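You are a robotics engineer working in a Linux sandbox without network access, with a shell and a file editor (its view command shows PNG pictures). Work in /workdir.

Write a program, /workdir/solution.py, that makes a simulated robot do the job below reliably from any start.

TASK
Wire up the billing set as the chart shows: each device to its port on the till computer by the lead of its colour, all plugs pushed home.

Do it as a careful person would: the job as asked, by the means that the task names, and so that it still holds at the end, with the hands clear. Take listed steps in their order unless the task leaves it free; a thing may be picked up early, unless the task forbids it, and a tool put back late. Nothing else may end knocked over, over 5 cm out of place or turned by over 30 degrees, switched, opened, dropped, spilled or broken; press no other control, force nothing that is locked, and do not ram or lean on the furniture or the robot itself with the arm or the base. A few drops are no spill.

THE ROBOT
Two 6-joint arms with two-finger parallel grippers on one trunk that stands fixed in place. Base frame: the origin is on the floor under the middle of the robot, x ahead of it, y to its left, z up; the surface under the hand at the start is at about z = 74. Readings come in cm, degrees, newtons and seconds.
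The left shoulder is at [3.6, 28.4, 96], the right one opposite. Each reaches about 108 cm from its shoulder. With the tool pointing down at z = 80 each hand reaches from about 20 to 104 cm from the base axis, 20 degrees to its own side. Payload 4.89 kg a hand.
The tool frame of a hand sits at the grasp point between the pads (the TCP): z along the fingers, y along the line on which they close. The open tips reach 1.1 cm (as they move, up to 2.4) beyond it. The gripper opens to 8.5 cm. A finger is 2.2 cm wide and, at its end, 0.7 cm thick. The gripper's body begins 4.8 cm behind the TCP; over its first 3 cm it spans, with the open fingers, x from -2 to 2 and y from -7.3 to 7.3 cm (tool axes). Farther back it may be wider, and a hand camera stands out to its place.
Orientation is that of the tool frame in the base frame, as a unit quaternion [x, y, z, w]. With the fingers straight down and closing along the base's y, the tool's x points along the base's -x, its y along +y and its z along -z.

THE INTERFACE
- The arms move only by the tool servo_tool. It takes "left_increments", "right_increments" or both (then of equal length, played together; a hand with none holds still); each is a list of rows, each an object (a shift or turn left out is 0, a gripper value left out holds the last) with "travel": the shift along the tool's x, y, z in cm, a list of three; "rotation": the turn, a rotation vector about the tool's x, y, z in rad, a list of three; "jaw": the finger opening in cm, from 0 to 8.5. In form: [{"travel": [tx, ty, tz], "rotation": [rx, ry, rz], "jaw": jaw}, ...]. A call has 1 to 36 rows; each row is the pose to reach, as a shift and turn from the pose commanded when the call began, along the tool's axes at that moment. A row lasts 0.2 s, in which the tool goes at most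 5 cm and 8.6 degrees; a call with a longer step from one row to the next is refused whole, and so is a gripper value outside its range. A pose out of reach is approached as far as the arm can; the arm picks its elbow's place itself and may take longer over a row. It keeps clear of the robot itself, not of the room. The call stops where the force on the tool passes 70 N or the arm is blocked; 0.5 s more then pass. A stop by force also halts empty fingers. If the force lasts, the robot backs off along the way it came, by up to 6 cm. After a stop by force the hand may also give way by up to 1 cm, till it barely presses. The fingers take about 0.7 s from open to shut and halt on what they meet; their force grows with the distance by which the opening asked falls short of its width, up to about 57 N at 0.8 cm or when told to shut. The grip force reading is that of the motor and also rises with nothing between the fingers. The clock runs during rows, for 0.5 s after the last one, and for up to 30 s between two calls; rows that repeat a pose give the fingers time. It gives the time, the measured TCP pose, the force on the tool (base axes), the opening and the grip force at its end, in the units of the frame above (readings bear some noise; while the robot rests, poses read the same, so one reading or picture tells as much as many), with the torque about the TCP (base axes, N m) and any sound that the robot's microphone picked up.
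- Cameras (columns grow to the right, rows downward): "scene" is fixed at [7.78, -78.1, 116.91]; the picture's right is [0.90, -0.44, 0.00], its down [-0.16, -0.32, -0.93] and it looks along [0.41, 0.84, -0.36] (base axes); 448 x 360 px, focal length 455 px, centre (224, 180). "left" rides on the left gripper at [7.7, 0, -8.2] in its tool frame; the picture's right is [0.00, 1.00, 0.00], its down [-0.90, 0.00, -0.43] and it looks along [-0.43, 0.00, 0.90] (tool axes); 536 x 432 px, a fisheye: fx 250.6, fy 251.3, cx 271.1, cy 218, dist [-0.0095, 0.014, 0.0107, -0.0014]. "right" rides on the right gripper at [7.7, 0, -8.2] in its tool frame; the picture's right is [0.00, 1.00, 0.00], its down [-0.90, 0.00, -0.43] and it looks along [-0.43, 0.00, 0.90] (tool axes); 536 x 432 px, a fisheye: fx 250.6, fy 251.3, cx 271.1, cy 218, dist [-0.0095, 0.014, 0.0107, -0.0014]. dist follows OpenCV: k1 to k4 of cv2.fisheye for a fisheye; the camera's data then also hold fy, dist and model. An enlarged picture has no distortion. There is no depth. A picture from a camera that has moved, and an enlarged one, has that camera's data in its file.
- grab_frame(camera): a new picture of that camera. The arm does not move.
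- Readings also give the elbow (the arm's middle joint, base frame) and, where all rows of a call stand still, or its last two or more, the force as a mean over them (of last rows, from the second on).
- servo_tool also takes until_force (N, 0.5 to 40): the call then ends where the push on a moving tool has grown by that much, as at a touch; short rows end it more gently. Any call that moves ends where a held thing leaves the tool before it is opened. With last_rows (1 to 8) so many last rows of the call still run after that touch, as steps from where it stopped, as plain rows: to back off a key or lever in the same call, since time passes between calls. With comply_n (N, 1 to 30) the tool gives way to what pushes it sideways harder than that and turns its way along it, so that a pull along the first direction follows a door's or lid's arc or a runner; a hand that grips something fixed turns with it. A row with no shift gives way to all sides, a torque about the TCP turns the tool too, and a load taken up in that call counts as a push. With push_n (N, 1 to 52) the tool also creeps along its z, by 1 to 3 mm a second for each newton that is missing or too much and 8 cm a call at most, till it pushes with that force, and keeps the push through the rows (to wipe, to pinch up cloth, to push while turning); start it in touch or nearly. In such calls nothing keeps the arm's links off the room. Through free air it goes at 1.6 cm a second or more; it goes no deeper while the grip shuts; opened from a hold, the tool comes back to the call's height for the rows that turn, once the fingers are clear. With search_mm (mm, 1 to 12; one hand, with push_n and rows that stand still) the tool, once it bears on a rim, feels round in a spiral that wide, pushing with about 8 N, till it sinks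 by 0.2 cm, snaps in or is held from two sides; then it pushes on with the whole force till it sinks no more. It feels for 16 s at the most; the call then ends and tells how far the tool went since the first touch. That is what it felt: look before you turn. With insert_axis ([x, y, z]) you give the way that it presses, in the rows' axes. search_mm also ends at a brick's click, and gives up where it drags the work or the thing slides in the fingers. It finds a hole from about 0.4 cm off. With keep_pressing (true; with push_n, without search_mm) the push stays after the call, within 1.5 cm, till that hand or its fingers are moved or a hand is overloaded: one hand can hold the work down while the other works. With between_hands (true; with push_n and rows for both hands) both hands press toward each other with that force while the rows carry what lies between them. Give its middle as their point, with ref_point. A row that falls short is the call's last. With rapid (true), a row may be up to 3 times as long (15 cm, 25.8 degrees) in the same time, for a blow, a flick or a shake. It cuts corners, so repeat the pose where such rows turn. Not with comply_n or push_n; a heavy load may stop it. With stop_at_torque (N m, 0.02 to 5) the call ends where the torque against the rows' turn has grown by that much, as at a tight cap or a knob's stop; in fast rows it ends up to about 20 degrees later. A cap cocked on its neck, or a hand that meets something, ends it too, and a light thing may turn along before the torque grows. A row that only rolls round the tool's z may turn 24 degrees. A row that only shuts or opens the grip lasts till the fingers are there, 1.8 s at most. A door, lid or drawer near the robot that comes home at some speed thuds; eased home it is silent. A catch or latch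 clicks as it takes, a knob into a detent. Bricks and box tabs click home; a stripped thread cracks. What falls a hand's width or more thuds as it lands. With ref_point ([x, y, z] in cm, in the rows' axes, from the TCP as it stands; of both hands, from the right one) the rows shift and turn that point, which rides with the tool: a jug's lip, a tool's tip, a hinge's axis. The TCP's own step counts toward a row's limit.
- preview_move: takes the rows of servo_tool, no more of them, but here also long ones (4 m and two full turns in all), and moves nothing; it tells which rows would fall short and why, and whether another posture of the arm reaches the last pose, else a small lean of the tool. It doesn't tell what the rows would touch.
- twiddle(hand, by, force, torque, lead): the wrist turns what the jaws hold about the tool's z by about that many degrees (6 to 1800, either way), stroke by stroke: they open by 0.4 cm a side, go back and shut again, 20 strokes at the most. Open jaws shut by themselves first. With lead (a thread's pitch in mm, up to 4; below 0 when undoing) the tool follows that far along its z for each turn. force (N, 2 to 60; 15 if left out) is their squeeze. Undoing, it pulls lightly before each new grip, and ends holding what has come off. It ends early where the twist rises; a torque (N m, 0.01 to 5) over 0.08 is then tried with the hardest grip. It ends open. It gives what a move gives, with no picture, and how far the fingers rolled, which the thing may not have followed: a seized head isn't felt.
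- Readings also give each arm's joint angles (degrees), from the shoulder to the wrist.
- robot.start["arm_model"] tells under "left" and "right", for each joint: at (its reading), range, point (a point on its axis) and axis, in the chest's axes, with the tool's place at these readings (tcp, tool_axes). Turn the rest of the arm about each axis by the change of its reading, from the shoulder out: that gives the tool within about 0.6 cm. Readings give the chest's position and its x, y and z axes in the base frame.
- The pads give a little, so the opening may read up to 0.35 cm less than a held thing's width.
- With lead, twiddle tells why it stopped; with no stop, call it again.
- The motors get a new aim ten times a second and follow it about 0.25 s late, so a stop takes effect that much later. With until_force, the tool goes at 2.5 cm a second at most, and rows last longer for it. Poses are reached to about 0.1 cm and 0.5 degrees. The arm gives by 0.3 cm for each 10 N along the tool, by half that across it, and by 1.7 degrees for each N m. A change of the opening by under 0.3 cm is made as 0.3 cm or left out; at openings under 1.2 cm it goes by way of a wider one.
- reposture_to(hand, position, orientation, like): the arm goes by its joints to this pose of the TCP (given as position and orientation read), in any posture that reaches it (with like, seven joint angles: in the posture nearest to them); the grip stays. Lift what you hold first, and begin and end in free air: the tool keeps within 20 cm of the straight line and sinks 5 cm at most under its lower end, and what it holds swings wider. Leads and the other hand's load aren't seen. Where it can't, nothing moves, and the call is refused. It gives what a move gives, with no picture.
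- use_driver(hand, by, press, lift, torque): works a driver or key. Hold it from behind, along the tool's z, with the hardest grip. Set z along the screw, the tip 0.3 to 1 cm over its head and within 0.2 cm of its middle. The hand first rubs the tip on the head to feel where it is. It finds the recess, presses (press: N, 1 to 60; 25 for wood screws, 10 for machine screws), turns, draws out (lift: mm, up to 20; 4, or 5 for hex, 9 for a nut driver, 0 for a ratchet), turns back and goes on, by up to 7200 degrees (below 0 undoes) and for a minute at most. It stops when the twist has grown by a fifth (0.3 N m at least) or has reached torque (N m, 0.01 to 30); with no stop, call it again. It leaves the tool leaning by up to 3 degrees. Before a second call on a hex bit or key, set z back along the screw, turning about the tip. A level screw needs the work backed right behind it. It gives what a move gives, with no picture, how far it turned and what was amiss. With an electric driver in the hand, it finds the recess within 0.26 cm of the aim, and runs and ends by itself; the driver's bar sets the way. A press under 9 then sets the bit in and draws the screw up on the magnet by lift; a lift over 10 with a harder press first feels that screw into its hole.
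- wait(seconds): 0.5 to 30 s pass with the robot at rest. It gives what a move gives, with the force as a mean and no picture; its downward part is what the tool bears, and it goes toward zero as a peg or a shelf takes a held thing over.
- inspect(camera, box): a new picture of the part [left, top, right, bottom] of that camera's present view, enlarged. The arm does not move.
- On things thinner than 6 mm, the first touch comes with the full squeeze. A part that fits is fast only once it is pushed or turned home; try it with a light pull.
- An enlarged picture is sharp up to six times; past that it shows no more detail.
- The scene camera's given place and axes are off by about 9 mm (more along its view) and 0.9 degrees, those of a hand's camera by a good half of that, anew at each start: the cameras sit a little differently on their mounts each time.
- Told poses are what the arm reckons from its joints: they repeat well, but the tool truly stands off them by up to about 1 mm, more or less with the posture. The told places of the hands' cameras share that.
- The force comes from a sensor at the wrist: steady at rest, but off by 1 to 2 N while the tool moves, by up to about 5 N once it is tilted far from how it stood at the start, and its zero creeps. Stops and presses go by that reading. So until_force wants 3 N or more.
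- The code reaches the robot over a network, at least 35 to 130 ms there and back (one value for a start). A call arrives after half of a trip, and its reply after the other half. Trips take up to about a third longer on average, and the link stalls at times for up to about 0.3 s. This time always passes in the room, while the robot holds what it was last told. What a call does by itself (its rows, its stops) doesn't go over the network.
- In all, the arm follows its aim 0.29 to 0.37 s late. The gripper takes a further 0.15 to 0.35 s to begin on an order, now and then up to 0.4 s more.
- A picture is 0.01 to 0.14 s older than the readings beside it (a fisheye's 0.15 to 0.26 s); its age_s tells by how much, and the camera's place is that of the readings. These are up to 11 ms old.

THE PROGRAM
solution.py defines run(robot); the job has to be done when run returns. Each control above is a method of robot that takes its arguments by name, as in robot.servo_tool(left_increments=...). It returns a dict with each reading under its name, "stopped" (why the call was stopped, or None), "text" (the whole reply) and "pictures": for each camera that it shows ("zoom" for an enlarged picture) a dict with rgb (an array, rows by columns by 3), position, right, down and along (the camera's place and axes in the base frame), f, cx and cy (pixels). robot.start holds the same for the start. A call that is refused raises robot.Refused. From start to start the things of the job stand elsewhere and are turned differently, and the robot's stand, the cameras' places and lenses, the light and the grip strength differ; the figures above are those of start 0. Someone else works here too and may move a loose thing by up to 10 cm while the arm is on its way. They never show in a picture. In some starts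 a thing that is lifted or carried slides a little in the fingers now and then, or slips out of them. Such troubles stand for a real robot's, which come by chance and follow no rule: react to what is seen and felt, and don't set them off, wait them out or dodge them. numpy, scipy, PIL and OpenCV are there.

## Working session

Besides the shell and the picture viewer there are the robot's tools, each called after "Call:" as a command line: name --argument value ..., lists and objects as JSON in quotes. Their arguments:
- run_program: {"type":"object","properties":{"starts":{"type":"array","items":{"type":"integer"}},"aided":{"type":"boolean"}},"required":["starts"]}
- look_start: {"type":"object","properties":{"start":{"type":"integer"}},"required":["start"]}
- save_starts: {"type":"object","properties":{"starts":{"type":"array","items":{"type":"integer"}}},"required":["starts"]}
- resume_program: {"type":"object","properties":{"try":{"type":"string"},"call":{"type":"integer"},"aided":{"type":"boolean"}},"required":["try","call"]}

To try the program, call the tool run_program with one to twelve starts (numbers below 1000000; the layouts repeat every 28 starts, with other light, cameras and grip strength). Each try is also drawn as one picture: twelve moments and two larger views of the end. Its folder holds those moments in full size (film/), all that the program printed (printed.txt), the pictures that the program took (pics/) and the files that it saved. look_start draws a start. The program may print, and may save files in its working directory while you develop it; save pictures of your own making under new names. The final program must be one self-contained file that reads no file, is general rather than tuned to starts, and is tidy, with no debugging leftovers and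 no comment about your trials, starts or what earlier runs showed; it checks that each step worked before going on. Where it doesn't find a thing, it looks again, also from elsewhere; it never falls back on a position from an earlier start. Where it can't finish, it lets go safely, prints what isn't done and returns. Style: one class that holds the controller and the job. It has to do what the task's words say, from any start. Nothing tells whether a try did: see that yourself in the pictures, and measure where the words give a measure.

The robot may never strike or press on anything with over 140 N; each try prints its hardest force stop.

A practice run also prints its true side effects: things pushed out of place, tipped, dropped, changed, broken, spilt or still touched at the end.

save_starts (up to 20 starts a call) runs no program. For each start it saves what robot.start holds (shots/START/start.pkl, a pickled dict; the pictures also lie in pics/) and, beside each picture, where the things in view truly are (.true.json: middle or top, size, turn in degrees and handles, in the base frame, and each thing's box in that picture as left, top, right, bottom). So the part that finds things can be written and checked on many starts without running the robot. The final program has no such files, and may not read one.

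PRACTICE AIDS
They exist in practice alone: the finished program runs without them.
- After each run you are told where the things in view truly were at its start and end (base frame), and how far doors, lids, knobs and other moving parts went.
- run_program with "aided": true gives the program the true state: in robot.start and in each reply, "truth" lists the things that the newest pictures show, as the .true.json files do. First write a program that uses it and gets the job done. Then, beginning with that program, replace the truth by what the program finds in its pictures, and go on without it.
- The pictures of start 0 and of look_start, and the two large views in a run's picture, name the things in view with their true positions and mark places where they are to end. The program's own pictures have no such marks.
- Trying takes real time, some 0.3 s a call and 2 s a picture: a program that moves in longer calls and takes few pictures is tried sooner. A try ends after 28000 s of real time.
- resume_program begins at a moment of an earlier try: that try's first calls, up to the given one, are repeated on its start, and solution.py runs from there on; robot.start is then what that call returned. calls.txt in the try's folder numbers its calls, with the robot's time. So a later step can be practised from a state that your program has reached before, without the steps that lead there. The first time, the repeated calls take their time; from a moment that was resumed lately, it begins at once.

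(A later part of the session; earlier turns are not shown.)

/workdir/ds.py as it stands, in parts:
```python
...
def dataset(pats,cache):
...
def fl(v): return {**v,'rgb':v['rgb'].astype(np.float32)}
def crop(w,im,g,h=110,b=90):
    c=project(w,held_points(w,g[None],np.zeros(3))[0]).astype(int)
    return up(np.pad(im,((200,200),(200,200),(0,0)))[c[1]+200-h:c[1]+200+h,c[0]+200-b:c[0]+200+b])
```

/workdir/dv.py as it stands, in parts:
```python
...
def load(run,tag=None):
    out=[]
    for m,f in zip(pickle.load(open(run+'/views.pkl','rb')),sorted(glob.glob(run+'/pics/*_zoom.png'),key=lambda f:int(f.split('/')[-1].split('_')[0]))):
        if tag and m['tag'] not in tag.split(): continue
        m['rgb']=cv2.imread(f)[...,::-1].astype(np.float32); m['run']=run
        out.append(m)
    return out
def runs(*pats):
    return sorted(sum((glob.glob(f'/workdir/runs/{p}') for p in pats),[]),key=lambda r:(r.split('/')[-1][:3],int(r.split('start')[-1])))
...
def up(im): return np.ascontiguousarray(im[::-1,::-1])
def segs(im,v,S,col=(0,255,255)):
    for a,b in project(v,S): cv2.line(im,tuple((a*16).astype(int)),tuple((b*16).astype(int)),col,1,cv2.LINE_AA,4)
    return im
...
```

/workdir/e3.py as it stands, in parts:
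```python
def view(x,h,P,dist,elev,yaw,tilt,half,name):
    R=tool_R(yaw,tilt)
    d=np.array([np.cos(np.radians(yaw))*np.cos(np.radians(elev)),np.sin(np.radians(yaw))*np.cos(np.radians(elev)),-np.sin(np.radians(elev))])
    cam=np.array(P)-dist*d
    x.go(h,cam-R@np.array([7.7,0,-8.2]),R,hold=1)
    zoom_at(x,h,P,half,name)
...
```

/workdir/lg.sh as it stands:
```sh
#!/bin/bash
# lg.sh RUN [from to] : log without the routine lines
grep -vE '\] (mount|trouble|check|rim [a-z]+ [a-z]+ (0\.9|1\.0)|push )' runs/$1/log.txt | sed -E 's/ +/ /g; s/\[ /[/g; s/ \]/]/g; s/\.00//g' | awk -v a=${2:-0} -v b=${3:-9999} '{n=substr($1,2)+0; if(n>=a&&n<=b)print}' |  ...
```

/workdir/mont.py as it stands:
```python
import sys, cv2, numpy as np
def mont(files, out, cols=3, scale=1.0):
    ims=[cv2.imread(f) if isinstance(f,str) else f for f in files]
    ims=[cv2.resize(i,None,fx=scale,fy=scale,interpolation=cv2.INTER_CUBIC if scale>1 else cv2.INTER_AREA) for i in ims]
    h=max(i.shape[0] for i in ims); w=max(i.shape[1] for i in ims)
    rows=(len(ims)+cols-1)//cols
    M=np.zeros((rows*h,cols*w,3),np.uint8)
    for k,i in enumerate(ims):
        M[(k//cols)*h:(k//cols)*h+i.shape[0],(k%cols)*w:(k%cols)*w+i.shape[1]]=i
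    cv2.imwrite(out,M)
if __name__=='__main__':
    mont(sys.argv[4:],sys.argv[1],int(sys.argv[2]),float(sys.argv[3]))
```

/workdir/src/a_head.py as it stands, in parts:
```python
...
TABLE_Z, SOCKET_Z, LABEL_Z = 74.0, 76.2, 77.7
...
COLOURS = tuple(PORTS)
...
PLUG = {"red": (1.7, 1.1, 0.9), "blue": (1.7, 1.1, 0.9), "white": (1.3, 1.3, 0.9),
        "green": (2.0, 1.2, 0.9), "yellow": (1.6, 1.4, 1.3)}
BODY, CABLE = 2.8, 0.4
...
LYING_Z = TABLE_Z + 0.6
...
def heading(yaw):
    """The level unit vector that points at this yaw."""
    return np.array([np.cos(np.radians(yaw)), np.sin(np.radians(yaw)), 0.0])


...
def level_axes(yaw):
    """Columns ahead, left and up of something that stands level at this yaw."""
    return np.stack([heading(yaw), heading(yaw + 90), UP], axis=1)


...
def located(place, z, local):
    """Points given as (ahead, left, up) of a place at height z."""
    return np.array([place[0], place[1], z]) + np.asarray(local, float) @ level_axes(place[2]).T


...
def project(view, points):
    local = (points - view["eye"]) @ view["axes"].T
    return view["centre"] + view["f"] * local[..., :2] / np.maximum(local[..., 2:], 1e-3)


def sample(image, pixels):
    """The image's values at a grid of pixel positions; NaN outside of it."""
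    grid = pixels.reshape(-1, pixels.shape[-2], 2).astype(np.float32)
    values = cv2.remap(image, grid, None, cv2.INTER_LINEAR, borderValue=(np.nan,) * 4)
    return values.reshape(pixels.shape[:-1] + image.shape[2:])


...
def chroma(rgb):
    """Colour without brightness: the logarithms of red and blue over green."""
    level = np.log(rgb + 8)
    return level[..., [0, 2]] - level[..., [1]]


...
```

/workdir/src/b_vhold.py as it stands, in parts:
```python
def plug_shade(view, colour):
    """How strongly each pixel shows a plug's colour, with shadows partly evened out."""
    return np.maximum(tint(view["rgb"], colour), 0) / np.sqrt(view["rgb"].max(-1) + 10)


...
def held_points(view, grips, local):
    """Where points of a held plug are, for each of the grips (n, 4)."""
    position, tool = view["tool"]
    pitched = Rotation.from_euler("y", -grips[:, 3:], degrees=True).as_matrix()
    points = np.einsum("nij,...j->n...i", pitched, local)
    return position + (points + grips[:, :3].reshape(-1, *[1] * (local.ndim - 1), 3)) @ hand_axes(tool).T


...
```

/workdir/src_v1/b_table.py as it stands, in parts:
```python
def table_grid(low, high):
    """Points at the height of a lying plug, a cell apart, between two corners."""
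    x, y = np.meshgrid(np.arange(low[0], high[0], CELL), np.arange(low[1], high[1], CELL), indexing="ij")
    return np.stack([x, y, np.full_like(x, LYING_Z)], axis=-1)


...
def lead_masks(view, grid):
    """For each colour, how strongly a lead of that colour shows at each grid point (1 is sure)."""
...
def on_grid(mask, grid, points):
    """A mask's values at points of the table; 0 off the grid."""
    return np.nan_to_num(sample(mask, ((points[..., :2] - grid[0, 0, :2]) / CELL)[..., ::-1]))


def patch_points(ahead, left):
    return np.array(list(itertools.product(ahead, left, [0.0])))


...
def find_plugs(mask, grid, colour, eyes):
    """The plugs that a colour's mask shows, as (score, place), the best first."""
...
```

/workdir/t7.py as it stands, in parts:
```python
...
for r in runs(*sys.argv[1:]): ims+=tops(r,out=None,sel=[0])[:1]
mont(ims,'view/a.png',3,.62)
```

```bash
cd /workdir && cat > t8.py <<'E'
exec(open('dv.py').read())
for r in runs(*sys.argv[1:]):
    V=[v for v in pickle.load(open(r+'/views.pkl','rb')) if v['tag']=='survey']
    a,b=V[0]['places'],pickle.load(open(r+'/views.pkl','rb'))[-1]['places']
    print(r.split('_')[-1],' '.join(f"{k[0]} {a[k][0]-a['till'][0]:.1f}>{b[k][0]-a['till'][0]:.1f},{b[k][1]-a[k][1]:.1f},{b[k][2]-a[k][2]:.0f}°" for k in ['till',*COLOURS] if k in a))
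E
python3 t8.py '016*'; ls runs/016_start0 | head -20; sed -n 1,12p runs/016_start0/calls.txt | cut -c1-200; ls /workdir
```

```text
start0 t 0.0>0.1,0.0,0° r 3.0>3.1,0.0,0° b -0.0>-0.2,1.7,-4° w -1.3>0.6,-0.1,0° g 3.1>3.2,-0.0,1° y 1.0>1.1,-0.1,0°
start1 t 0.0>0.1,0.1,0° r 3.0>-0.0,-3.7,19° b -0.5>-1.0,-3.8,26° w 0.5>0.3,2.0,-11° g 3.0>-5.2,-2.9,10° y 1.0>1.0,-0.1,1°
start2 t 0.0>0.1,-0.0,-0° r 3.0>3.1,0.0,-0° b 0.0>-0.2,1.5,-3° w 0.5>0.5,0.0,0° g 3.0>3.0,-0.0,0° y 1.0>1.1,-0.0,-0°
start3 t 0.0>0.1,-0.0,-0° r 3.0>3.2,0.0,-2° b -2.6>-2.7,1.8,-2° w 0.4>0.6,0.1,-1° g 3.0>2.8,-0.0,2° y 1.0>1.0,0.1,-0°
start4 t 0.0>0.1,0.0,-0° r 3.0>3.1,0.0,-1° b -0.6>-0.3,1.6,-2° w -1.3>0.7,0.0,-0° g 3.2>3.3,-0.0,-0° y 1.1>1.3,-0.0,-1°
start5 t 0.0>0.1,0.1,0° r 3.0>2.9,-0.1,1° b -1.9>-0.8,-1.9,26° w -2.6>-2.6,0.0,0° g 3.2>3.3,-0.0,1° y 1.2>1.3,-0.0,-0°
start6 t 0.0>0.1,0.0,-0° r 3.0>3.1,0.0,-0° b -3.0>-2.8,2.0,-4° w -0.1>0.5,0.0,0° g 3.1>3.2,-0.0,1° y 1.0>1.1,-0.0,0°
start7 t 0.0>-0.6,1.0,-4° r 2.1>3.1,0.2,-3° b -0.9>-0.6,1.3,-5° w 0.5>0.6,0.0,0° g 3.0>1.8,-0.1,2° y 1.0>0.6,2.2,-15°
start8 t 0.0>0.1,0.1,-0° r 3.0>3.2,0.0,-1° b 0.0>-0.0,1.7,-2° w -0.7>0.7,0.1,-0° g 3.0>3.1,0.0,-0° y 1.0>1.2,0.0,-1°
start9 t 0.0>0.2,-0.0,0° r 3.0>3.1,0.0,-0° b 0.0>-0.1,1.6,-2° w 0.6>0.7,-0.1,1° g 3.1>3.1,-0.0,-0° y 1.1>1.2,-0.1,1°
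start10 t 0.0>0.1,-0.3,-0° r 3.1>3.2,-0.0,-0° b -3.5>-3.5,1.3,-5° w 0.5>0.6,0.1,-1° g 3.0>1.4,-2.4,21° y 1.0>1.1,-0.4,1°
start11 t 0.0>0.2,0.0,0° r 1.2>3.1,0.0,-0° b -2.4>-0.2,1.5,-2° w -1.4>0.6,0.3,-1° g 3.1>3.2,0.1,0° y -3.7>1.2,0.1,-1°
calls.txt
film
film.png
log.txt
pics
printed.txt
solution.py
views.pkl
1 2.4 s servo_tool
2 2.5 s inspect
3 2.6 s inspect
4 5.2 s servo_tool
5 5.4 s inspect
6 7.5 s servo_tool
7 7.6 s inspect
8 9.7 s servo_tool
9 9.8 s inspect
10 12.1 s servo_tool
11 12.1 s inspect
12 16.2 s servo_tool
ba.npy
ba2.npy
ds.py
dv.py
e1.py
e2.py
e3.py
e4.py
e5.py
e6.py
e7.py
e8.py
he_0.npy
he_16.npy
lab1.py
lg.sh
lib.py
meas.py
meas2.py
meas3.py
meas4.py
meas5.py
mk.sh
mont.py
pics
res.py
runs
shots
solution.py
src
src_v1
start0
sv.py
t1.py
t2.py
t3.py
t4.py
t5.py
t6.py
t7.py
t8.py
view
x1.py
```

```bash
cd /workdir && cat > t9.py <<'E'
exec(open('ds.py').read())
def takes(pats,cache):
    if os.path.exists(cache): return pickle.load(open(cache,'rb'))
    D=[]
    for r in runs(*pats):
        for v in load(r,'take'):
            if not v['truth']: continue
            P=[t for t in v['truth'] if t['name']==v['colour']+' plug' and np.linalg.norm(np.array(t['centre'][:2])-v['target'][:2])<1.5]
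            if not P: continue
            v['t']=P[0]; v['truth']=None; v['rgb']=v['rgb'].astype(np.uint8); D.append(v)
    pickle.dump(D,open(cache,'wb')); return D
D=takes(['016*'],'/tmp/takes.pkl'); R={c:[] for c in COLOURS}; ims=[]
for v in D:
    w=fl(v); c=v['colour']; t=v['t']; grid=table_grid(v['target'][:2]-6,v['target'][:2]+6); M=lead_masks(w,grid)
    F=[p for s,p in find_plugs(M[c],grid,c,[w['eye']]) if np.linalg.norm(p[:2]-v['target'][:2])<1.5]
    if not F: print('miss',v['run'][-7:],v['n'],c); continue
    p=F[0]; e=(p[:2]-t['centre'][:2])@level_axes(p[2])[:2,:2]; e[0]+=.2*(c=='yellow')
    e=np.r_[e,(p[2]-t['yaw']+90)%180-90]; R[c].append(e)
    if c=='white' and len(ims)<32 and (abs(e[0])>.2 or len(R[c])%4==0):
        G=located(p,LYING_Z,np.stack([*np.meshgrid(np.arange(-4,4,.04),np.arange(-1.6,1.6,.04),indexing='ij'),np.zeros((200,80))],-1))
        a=np.nan_to_num(sample(w['rgb'],project(w,G))).astype(np.uint8)[...,::-1]; m=np.repeat((np.clip(on_grid(M[c],grid,G),0,2)*127).astype(np.uint8)[...,None],3,2)
        im=up(np.hstack([m,a])); cv2.line(im,(0,65),(160,65),(0,0,255)); cv2.line(im,(0,135),(160,135),(0,0,255)); cv2.putText(im,f"{w['run'][-2:]} {w['n']} {e[0]:.2f}",(0,12),0,.45,(0,0,255),1); ims.append(im)
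for c,r in R.items(): r=np.array(r); print(c,len(r),'median',np.median(r,0),'p90',np.percentile(abs(r),90,axis=0),'max',abs(r).max(0))
mont(ims,'view/a.png',8,1)
E
python3 t9.py
```

```text
red 26 median [  0.06   0.02 -89.  ] p90 [ 0.1  0.1 90. ] max [ 0.12  0.13 90.  ]
blue 42 median [ 0.09  0.02 89.  ] p90 [ 0.15  0.08 89.  ] max [ 0.17  0.15 90.  ]
white 48 median [  0.17   0.01 -89.  ] p90 [ 0.64  0.14 90.  ] max [ 0.72  0.18 90.  ]
green 34 median [ 0.12  0.05 88.  ] p90 [ 0.19  0.09 90.  ] max [ 0.25  0.15 90.  ]
yellow 32 median [  0.15   0.05 -89.  ] p90 [ 0.24  0.11 90.  ] max [ 0.27  0.16 90.  ]
```

View /workdir/view/a.png

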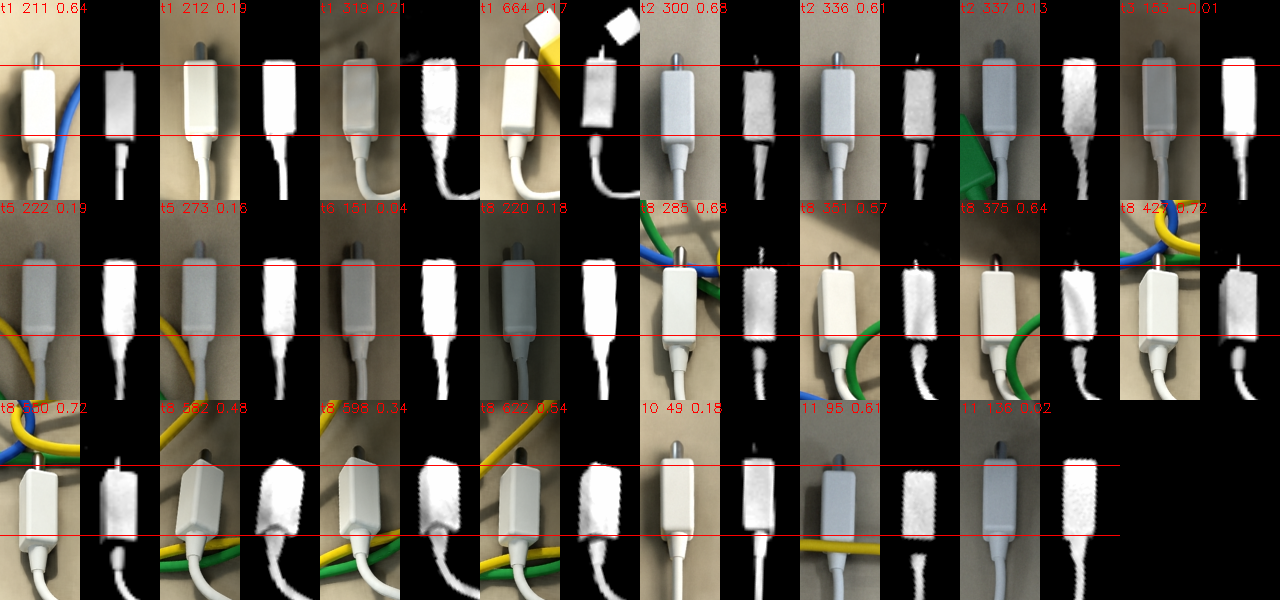

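```bash
cd /workdir && cat >> src/b_table.py <<'E'


def align_front(mask, grid, place, colour, eye):
    """A plug's place, set lengthwise by its upper front edge as an eye behind it sees that."""
    width, thickness, _ = PLUG[colour]
    ahead = np.arange(0.3, 2.2, 0.05)
    rays = located(place, TABLE_Z + thickness, patch_points(ahead, np.linspace(-0.35, 0.35, 5) * width)) - eye
    shown = on_grid(mask, grid, eye + rays * (LYING_Z - eye[2]) / rays[:, 2:]).reshape(len(ahead), -1)
    profile = np.minimum(shown / max(np.median(shown[:8]), 0.5), 1).mean(1)
    drop = profile[:-4] - profile[4:]
    return place + (ahead[drop.argmax() + 2] - BODY / 2) * heading(place[2])
E
sed -i 's/p=F\[0\]; e=/p=align_front(M[c],grid,F[0],c,w["eye"]); e=/; s/(p\[2\]-t\[.yaw.\]+90)%180-90/(p[2]-t["yaw"])%180-90/' t9.py; python3 t9.py
```

```text
red 26 median [-0.05  0.02  0.  ] p90 [0.15 0.1  1.  ] max [0.19 0.13 2.  ]
blue 42 median [-0.02  0.02 -1.  ] p90 [0.1  0.08 2.  ] max [0.22 0.15 2.  ]
white 48 median [-0.05  0.01  0.  ] p90 [0.18 0.14 2.  ] max [ 0.23  0.18 12.  ]
green 34 median [-0.05  0.05 -1.  ] p90 [0.13 0.09 2.  ] max [0.17 0.15 3.  ]
yellow 32 median [-0.05  0.05  1.  ] p90 [0.12 0.11 2.  ] max [0.19 0.16 2.  ]
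```

```bash
cd /workdir && sed -i 's|(ahead\[drop.argmax() + 2\] - BODY / 2)|(ahead[drop.argmax() + 3] - BODY / 2)|' src/b_table.py && cat > t10.py <<'E'
exec(open('ds.py').read())
D=dataset(['016*'],'/tmp/sights.pkl'); prev=None
for v in D:
    d=(v['tg']-v['nom'])[[0,2,3]]
    if v['first']: prev=np.zeros(3); prev[0]=-.12
    if (abs(d-prev)>(.2,.12,2.5)).any() and not(v['run'][-2:] in('t1','t8') and v['n']>300): print(v['run'][-2:],v['n'],v['colour'][0],'F' if v['first'] else '',d,end='; ')
    prev=d
E
python3 t10.py
```

```text
t0 90 b F [-0.02 -0.08  2.94]; t0 160 w F [-0.09 -0.01  5.05]; t1 58 g F [-0.17  0.07 -3.95]; t1 236 w F [-0.62 -0.01 -0.06]; t1 254 w  [-0.97  0.14 -5.29]; t2 93 b F [-0.06  0.14 -6.29]; t3 162 w F [-0.11 -0.05  2.82]; t4 39 y F [-0.25  0.18 -3.06]; t4 125 g F [-0.05  0.19 -6.06]; t4 165 g F [ -0.24   0.36 -12.95]; t6 229 y F [-0.35  0.06  0.05]; t8 254 w  [-0.07 -0.14  6.53]; t8 292 w F [-0.6   0.22  8.05]; t9 125 b F [-0.16 -0.14 10.71]; t9 173 r F [-0.11 -0.09  4.82]; 10 124 g F [-0.09  0.21 -8.06]; 10 316 r F [-0.05 -0.12  2.94]; 11 104 w F [-0.68  0.01 -1.95]; 11 252 b F [ 0.07 -0.02  5.17]; 11 277 b F [-0.08  0.19 -3.95]; 
```

```bash
cd /workdir && cat > t11.py <<'E'
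exec(open('ds.py').read())
D=dataset(['016*'],'/tmp/sights.pkl')
rng=np.random.default_rng(0)
def strips(colour):
    """points (strip, 2 sides, n, 3)"""
    w,t,a=PLUG[colour][0]/2,PLUG[colour][1]/2,BODY/2
    mid=np.linspace(-.6,.6,6)*w; out=np.r_[np.linspace(-w+.1,-.45,3),np.linspace(.45,w-.1,3)]
    c=P['c']; g=P['g']
    L=lambda x,ys,z:[(x,y,z) for y in ys]
    return np.array([[L(a-c-g,mid,t-c-g),L(a-c+g,mid,t-c+g)],
      [L(-a+c+g,out,-t+c+g),L(-a+c-g,out,-t+c-g)],
      [L(-a+P['k'],np.linspace(-.8,.8,6)*w,t),L(-a,np.linspace(-.8,.8,6)*w,t-P['k'])]])
def fit2(view,grip,colour):
    blur=.025*view['f']/np.linalg.norm(held_points(view,grip[None],np.zeros(3))[0]-view['eye'])
    img=np.log(cv2.GaussianBlur(view['rgb'],(0,0),blur)+10)
    img=np.dstack([img.mean(-1),P['ch']*(img[...,0]-img[...,1]),P['ch']*(img[...,2]-img[...,1])])
    steps=np.array(list(itertools.product([0],[0],np.arange(-.9,.61,.025),np.arange(-20,21,1.))))
    tr=grip+steps
    s=sample(img,project(view,held_points(view,tr,strips(colour)).reshape(len(tr),-1,3))).reshape(len(tr),3,2,6,3)
    d=np.nan_to_num(np.linalg.norm((s[:,:,0]-s[:,:,1]).mean(2),axis=-1))
    sc=np.log1p(d/P['s'])@P['w']-P['pu']*abs(steps[:,2])-P['pp']*abs(steps[:,3])
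    return tr[sc.argmax()]
def ev(cols,show=False):
    R={c:[] for c in cols}; bad=[]
    for v in D:
        if v['colour'] not in cols or abs(v['tg'][3])>17 or v['n']>(300 if v['run'][-2:]=='t1' else 999): continue
        w=fl(v); nom=v['nom'].copy(); nom[0]=v['tg'][0]
        for k in range(2):
            n=nom if k==0 else v['tg']+rng.uniform(-1,1,4)*(0,0,.25,10)
            g=fit2(w,n,v['colour']); e=(g-v['tg'])[[2,3]]; e[0]+=2.3*np.radians(e[1]); R[v['colour']].append(e)
            if abs(e[0])>.2 or abs(e[1])>6: bad.append((w,g,e))
    print(' | '.join(f"{c[0]} {len(r)} med {np.median(r,0)} p90 {np.percentile(np.abs(r),90,axis=0)} bad {((np.abs(r)>(.2,6)).any(1)).sum()}" for c,r in R.items()))
    return bad
P=dict(c=.055,g=.04,k=.15,ch=2,s=.1,w=(1,1,.7),pu=.5,pp=.02)
if __name__=='__main__':
  ev(COLOURS)
  for k,vals in dict(ch=(1,4),s=(.05,.2),w=((1,1,0),(1,.5,1)),g=(.03,.06),k=(.1,.25),pp=(.005,.05)).items():
    for x in vals:
        o=P[k]; P[k]=x; print(k,x,end=' '); ev(['white']); P[k]=o
E
time python3 t11.py
```

```text
r 100 med [ 0.07 -0.82] p90 [0.25 3.45] bad 19 | b 88 med [ 0.03 -1.18] p90 [0.17 4.17] bad 6 | w 148 med [ 0.01 -1.16] p90 [0.14 4.28] bad 10 | g 88 med [ 0.05 -0.95] p90 [0.21 4.13] bad 14 | y 88 med [-0.01 -3.05] p90 [0.17 5.91] bad 12
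ch 1 w 148 med [ 0.01 -1.25] p90 [0.16 4.97] bad 14
ch 4 w 148 med [ 0.02 -1.05] p90 [0.13 4.11] bad 6
s 0.05 w 148 med [ 0.   -1.17] p90 [0.16 4.66] bad 12
s 0.2 w 148 med [ 0.02 -1.05] p90 [0.14 4.27] bad 9
w (1, 1, 0) w 148 med [ 0.04 -0.1 ] p90 [0.18 7.3 ] bad 19
w (1, 0.5, 1) w 148 med [ 0.01 -1.56] p90 [0.13 4.68] bad 6
g 0.03 w 148 med [ 0.02 -0.97] p90 [0.13 4.07] bad 8
g 0.06 w 148 med [ 0.04 -1.27] p90 [0.19 5.94] bad 17
k 0.1 w 148 med [ 0.01 -1.63] p90 [0.15 4.38] bad 6
k 0.25 w 148 med [ 0.03 -0.91] p90 [0.16 4.32] bad 12
pp 0.005 w 148 med [ 0.02 -1.05] p90 [0.16 6.08] bad 15
pp 0.05 w 148 med [ 0.01 -1.07] p90 [0.13 3.97] bad 8
real	0m57.634s
user	0m49.472s
sys	0m5.932s
```

```bash
cd /workdir && cat > t12.py <<'E'
exec(open('t11.py').read().split('def fit2')[0].replace("exec(open('ds.py').read())",open('ds.py').read()))
S=[]
for v in D:
    if abs(v['tg'][3])>17 or v['n']>(300 if v['run'][-2:] in('t1','t8') else 999): continue
    w=fl(v); nom=v['nom'].copy(); nom[0]=v['tg'][0]+rng.normal(0,.06)
    blur=.025*w['f']/np.linalg.norm(held_points(w,nom[None],np.zeros(3))[0]-w['eye'])
    img=np.log(cv2.GaussianBlur(w['rgb'],(0,0),blur)+10); img=np.dstack([img.mean(-1),img[...,0]-img[...,1],img[...,2]-img[...,1]]); w['rgb']=None
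    n2=v['tg']+rng.uniform(-1,1,4)*(0,0,.25,10); n2[0]=nom[0]
    S.append((w,img,nom,n2))
steps=np.array(list(itertools.product([0],[0],np.arange(-.6,.61,.025),np.arange(-18,19,1.5))))
def diffs():
    out=[]
    for w,img,*N in S:
        for n in N:
            tr=n+steps; s=sample(img,project(w,held_points(w,tr,strips(w['colour'])).reshape(len(tr),-1,3))).reshape(len(tr),3,2,6,3)
            out.append((w,tr,np.nan_to_num((s[:,:,0]-s[:,:,1]).mean(2))))
    return out
def ev(O,pr=True):
    R={c:[] for c in COLOURS}
    for w,tr,d in O:
        sc=np.log1p(np.linalg.norm(d*(1,P['ch'],P['ch']),axis=-1)/P['s'])@P['w']-P['pu']*abs(steps[:,2])-P['pp']*abs(steps[:,3])
        e=(tr[sc.argmax()]-w['tg'])[[2,3]]; e[0]+=2.3*np.radians(e[1]); R[w['colour']].append(e)
    A=np.concatenate(list(R.values())); loss=np.minimum((A/(.2,6))**2,4).sum(1).mean()
    if pr: print(' | '.join(f"{c[0]} med {np.median(r,0)} p90 {np.percentile(np.abs(r),90,axis=0)} bad {((np.abs(r)>(.2,6)).any(1)).sum()}/{len(r)}" for c,r in R.items()))
    return loss
P=dict(c=.055,g=.03,k=.15,ch=4,s=.1,w=(1,.7,.7),pu=.5,pp=.03)
O=diffs(); best=ev(O)
for it in range(2):
  for k,vals in dict(c=(.02,.035,.07),g=(.02,.04),k=(.08,.2,.3),ch=(1,2,7),s=(.05,.2,.4),w=((1,1,.3),(1,.5,1),(1,1,1),(1,.4,.4),(1,.7,0)),pp=(.01,.02,.05,.08),pu=(0,1,2)).items():
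    for x in vals:
        o=P[k]; P[k]=x; O2=diffs() if k in'cgk' and it==0 else O
        if k in 'cgk' and it: P[k]=o; continue
        l=ev(O2,False)
        if l<best: best,O=l,O2
        else: P[k]=o
print(P,best); ev(O)
E
time python3 t12.py
```

```text
r med [ 0.09 -0.39] p90 [0.25 3.73] bad 16/92 | b med [ 0.03 -1.25] p90 [0.21 4.9 ] bad 11/88 | w med [ 0.02 -1.68] p90 [0.13 4.22] bad 2/96 | g med [ 0.06 -0.28] p90 [0.18 4.56] bad 9/88 | y med [ 0.01 -2.68] p90 [0.18 6.27] bad 15/88
{'c': 0.055, 'g': 0.03, 'k': 0.15, 'ch': 4, 's': 0.1, 'w': (1, 0.7, 0.7), 'pu': 0.5, 'pp': 0.03} 0.6381560980049583
r med [ 0.09 -0.39] p90 [0.25 3.73] bad 16/92 | b med [ 0.03 -1.25] p90 [0.21 4.9 ] bad 11/88 | w med [ 0.02 -1.68] p90 [0.13 4.22] bad 2/96 | g med [ 0.06 -0.28] p90 [0.18 4.56] bad 9/88 | y med [ 0.01 -2.68] p90 [0.18 6.27] bad 15/88
real	0m30.885s
user	0m28.246s
sys	0m1.030s
```

```bash
cd /workdir && cat > t13.py <<'E'
exec(open('t12.py').read().split("O=diffs()")[0])
O=diffs(); ims=[]; V={(v['run'],v['n']):v for v in D}; E={}
for w,tr,d in O[::2]:
    sc=np.log1p(np.linalg.norm(d*(1,P['ch'],P['ch']),axis=-1)/P['s'])@P['w']-P['pu']*abs(steps[:,2])-P['pp']*abs(steps[:,3])
    g=tr[sc.argmax()]; e=(g-w['tg'])[[2,3]]; e[0]+=2.3*np.radians(e[1]); E.setdefault((w['run'][-2:],w['hand'][0]),[]).append(e[0])
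    if (abs(e)>(.2,5)).any():
        u=fl(V[w['run'],w['n']]); im=(255*(bgr(u)/255)**.7).astype(np.uint8)
        for gg,col in((g,(0,255,255)),(w['tg'],(255,0,255))):
            p=held_points(u,gg[None],strips(u['colour']))[0].mean(1); segs(im,u,p[:,[0,-1]],col)
        im=crop(u,im,w['tg'],110,80); cv2.putText(im,f"{w['run'][-2:]} {w['n']} {e.round(2)}",(0,12),0,.4,(255,255,255),1); ims.append(im)
print(len(ims),{k:f'{np.median(v):.2f}±{np.std(v):.2f}' for k,v in E.items()})
mont(ims[::max(1,len(ims)//16)][:16],'view/a.png',8,1.1)
E
python3 t13.py
```

```text
28 {('t0', 'r'): '0.04±0.18', ('t0', 'l'): '-0.02±0.07', ('t1', 'r'): '0.02±0.06', ('t1', 'l'): '-0.01±0.06', ('t2', 'l'): '0.05±0.07', ('t2', 'r'): '0.09±0.09', ('t3', 'r'): '0.04±0.08', ('t3', 'l'): '-0.03±0.06', ('t4', 'r'): '0.01±0.05', ('t4', 'l'): '0.11±0.15', ('t5', 'r'): '-0.05±0.08', ('t5', 'l'): '0.24±0.20', ('t6', 'r'): '-0.08±0.22', ('t6', 'l'): '0.09±0.06', ('t7', 'r'): '0.06±0.18', ('t7', 'l'): '0.08±0.06', ('t8', 'r'): '0.03±0.06', ('t8', 'l'): '0.04±0.06', ('t9', 'r'): '0.05±0.10', ('t9', 'l'): '0.03±0.05', ('10', 'r'): '0.08±0.06', ('10', 'l'): '-0.02±0.10', ('11', 'r'): '-0.01±0.09', ('11', 'l'): '-0.08±0.06'}
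```

View /workdir/view/a.png

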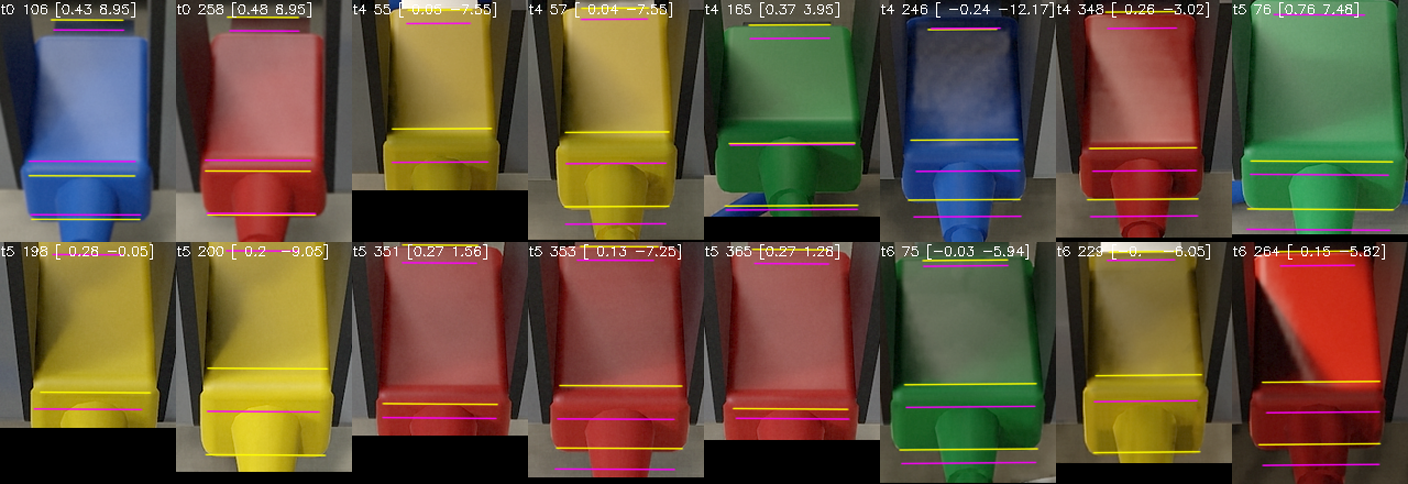

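```bash
cd /workdir && cat > t14.py <<'E'
exec(open('ds.py').read())
D=dataset(['016*'],'/tmp/sights.pkl'); rng=np.random.default_rng(0)
def strips(colour):
    w,t,a=PLUG[colour][0]/2,PLUG[colour][1]/2,BODY/2
    mid=np.linspace(-.7,.7,6)*w; out=np.r_[np.linspace(-w+.1,-.45,3),np.linspace(.45,w-.1,3)]
    c=P['c']; g=P['g']; k=P['k']
    L=lambda x,ys,z:[(x,y,z) for y in ys]
    return np.array([[L(a-c-g,mid,t-c-g),L(a-c+g,mid,t-c+g)],
      [L(-a+c+g,out,-t+c+g),L(-a+c-g,out,-t+c-g)],
      [L(-a+k,mid,t),L(-a,mid,t-k)]])
S=[]
for v in D:
    if abs(v['tg'][3])>17 or v['n']>(300 if v['run'][-2:] in('t1','t8') else 999): continue
    w=fl(v); nom=v['nom'].copy(); nom[0]=v['tg'][0]+rng.normal(0,.06)
    if project(w,held_points(w,v['tg'][None],np.array([-1.55,0,-.8]))[0])[1]<0: continue
    blur=.025*w['f']/np.linalg.norm(held_points(w,nom[None],np.zeros(3))[0]-w['eye'])
    w['rgb']=cv2.GaussianBlur(w['rgb'],(0,0),blur); img=np.dstack([np.log(w['rgb']+10).mean(-1),chroma(w['rgb']),plug_shade(w,w['colour'])]); w['rgb']=None
    n2=v['tg']+rng.uniform(-1,1,4)*(0,0,.3,10); n2[0]=nom[0]
    S.append((w,img,nom,n2))
steps=np.array(list(itertools.product([0],[0],np.arange(-.9,.61,.025),np.arange(-21,22,1.5))))
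def diffs():
    out=[]
    for w,img,*N in S:
        for n in N:
            tr=n+steps; s=sample(img,project(w,held_points(w,tr,strips(w['colour'])).reshape(len(tr),-1,3))).reshape(len(tr),3,2,6,4)
            out.append((w,tr,np.nan_to_num((s[:,:,0]-s[:,:,1]).mean(2))))
    return out
def ev(O,pr=True):
    R={c:[] for c in COLOURS}
    for w,tr,d in O:
        u=np.log1p(np.linalg.norm(d[...,:3]*(1,P['ch'],P['ch']),axis=-1)/P['s']); sg=np.maximum(d[...,3],0); sg=sg/(sg.max()+1e-6)
        sc=u@P['w']+sg[:,:2]@P['ws']*np.array(1)-P['pu']*abs(steps[:,2])-P['pp']*abs(steps[:,3])
        if w['colour']=='white': sc-=sg[:,1]*P['ws'][1]
        e=(tr[sc.argmax()]-w['tg'])[[2,3]]; e[0]+=2.3*np.radians(e[1]); R[w['colour']].append(e)
    A=np.concatenate(list(R.values())); loss=np.minimum((A/(.2,6))**2,6).sum(1).mean()
    if pr: print(f'{loss:.3f}',' | '.join(f"{c[0]} med {np.median(r,0)} p90 {np.percentile(np.abs(r),90,axis=0)} bad {((np.abs(r)>(.25,6)).any(1)).sum()}/{len(r)}" for c,r in R.items()))
    return loss
P=dict(c=.055,g=.03,k=.15,ch=4,s=.1,w=(0,.7,.7),ws=(3,0),pu=.5,pp=.03)
O=diffs(); best=ev(O)
for it in range(2):
  for k,vals in dict(c=(.035,.07),g=(.02,.045),k=(.08,.25),ch=(2,7),s=(.05,.2,.4),w=((0,1,.3),(0,.5,1),(0,1,1),(0,.4,.4),(0,1,.5),(0,1.5,.7)),ws=((2,0),(5,0),(3,1),(3,3)),pp=(.01,.02,.05,.08),pu=(0,1,2)).items():
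    for x in vals:
        if k in('c','g','k') and it: continue
        o=P[k]; P[k]=x; O2=diffs() if k in('c','g','k') else O
        l=ev(O2,False)
        if l<best-.005: best,O=l,O2
        else: P[k]=o
print(P); ev(O)
E
time python3 t14.py
```

```text
0.387 r med [ 0.03 -0.47] p90 [0.11 2.9 ] bad 0/74 | b med [ 0.04 -1.44] p90 [0.19 3.14] bad 2/78 | w med [-0.01 -1.6 ] p90 [0.14 4.8 ] bad 5/80 | g med [ 0.04 -1.05] p90 [0.13 3.48] bad 0/78 | y med [ 0.01 -1.72] p90 [0.12 4.55] bad 1/68
{'c': 0.055, 'g': 0.02, 'k': 0.15, 'ch': 4, 's': 0.2, 'w': (0, 1, 0.5), 'ws': (3, 3), 'pu': 0.5, 'pp': 0.05}
0.332 r med [ 0.03 -0.18] p90 [0.11 2.57] bad 0/74 | b med [ 0.04 -1.44] p90 [0.16 3.09] bad 3/78 | w med [ 0.01 -0.95] p90 [0.13 3.3 ] bad 4/80 | g med [ 0.05 -0.7 ] p90 [0.12 2.94] bad 0/78 | y med [ 0.02 -1.31] p90 [0.1  3.12] bad 0/68
real	0m37.792s
user	0m34.410s
sys	0m1.489s
```

```bash
cd /workdir && W=230 ./lg.sh 016_start7 125 175 | grep -v survey; grep -h "push " runs/016_start*/log.txt | awk '{c=$4; m=0; for(i=7;i<=NF;i++){if(split($i,a,":")==2 && a[2]>m)m=a[2]}; L[c]=L[c]" "m} END{for(c in L)print c,L[c]}'; grep -h "push " runs/016_start11/log.txt | cut -c1-260 | head -10
```

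```text
[130 169s] grasp blue {left:(3.12 76.68) right:(3.17 77.26)}
[148 190s] SHORT take row 1 (right hand): the force on the tool passed its limit at 70 {left:([-0.03 -0.04 0.01] [0. -0.5 0.8]) right:([-0.04 -0.05 0.03] [0.3 0.8 -0.5])}
[148 190s] grasp blue {left:(1.73 76.72) right:(0.36 77.05)}
[155 199s] seek green True 0.68 [53.21 -15.65 5.49] 0.01 [54.49 -14.95 -0.33]
[158 203s] tug yellow (right [28.14 -15.56 -88.] 1.60 [28.14 -22.56 -88.])
[164 213s] grasp yellow {right:(1.61 77.02)}
red  9 14 13 20 20 19 15 28 16 11 16 13 22 14 38 13 11 24 17 14 26 11 17 11
yellow  17 22 14 44 12 10 22 17 19 11 22 13 27 14 12 45 14 13 12 23 17 9 16
white  17 15 8 18 14 11 21 13 16 15 16 12 15 14 9 16 11 18
blue  13 15 36 18 16 14 11 25 16 12 10 19 11 15 9 17 16 52 20 19 17 11
green  22 15 34 28 24 19 21 35 18 25 27 20 16 37 21 23 19 22 14 12 17 18
[59 79s] push yellow device 0 -1.3:-0 -0.9:1 -0.6:6 -0.1:5 0.4:3 0.8:5 1.3:2 1.7:3 2.1:4 2.6:4 3.0:4 3.5:4 3.9:3 4.3:4 4.6:10 4.9:9 5.1:10 [-2.5  2.8]
[77 105s] push yellow till 0 -1.4:-0 -1.0:2 -0.7:9 -0.5:8 -0.3:12 -0.2:17 -0.2:22 0.2:18 [1.9 3.5]
[122 170s] push white till 0 -0.9:-0 -0.6:3 -0.3:10 -0.1:11 0.1:11 [0.9 2.8]
[157 215s] push white device 0 -0.9:-0 -0.5:2 -0.1:2 0.4:2 0.8:2 1.3:2 1.6:5 1.8:11 1.9:17 2.3:17 2.3:21 [-4.4 -0.3]
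[191 263s] push green device 0 -1.0:-1 -0.6:5 -0.4:12 -0.2:15 -0.2:21 0.2:17 [-3.3  2.7]
[208 288s] push green till 0 -1.0:-0 -0.7:4 -0.5:13 -0.5:19 -0.5:28 -0.5:35 0.2:23 [3.3 3.8]
[269 373s] push blue device 0 -1.0:-0 -0.6:5 -0.4:9 -0.1:9 0.3:6 0.7:7 0.9:7 1.1:7 1.5:7 1.7:7 1.9:7 2.0:10 2.3:10 2.5:11 [-1.4 -0.2]
[287 400s] push blue till 0 -0.9:0 -0.6:5 -0.4:12 -0.3:17 -0.2:19 -0.1:25 0.2:22 [-3.8  2.5]
[324 449s] push red device 0 -0.9:-0 -0.5:4 -0.1:4 0.4:3 0.8:3 1.3:2 1.6:7 1.7:12 1.8:15 2.2:12 [ 1.5 -2. ]
[342 475s] push red till 0 -1.0:-0 -0.6:3 -0.4:11 -0.4:16 -0.2:18 -0.1:23 -0.1:28 0.3:27 [-8.9  4.7]
```

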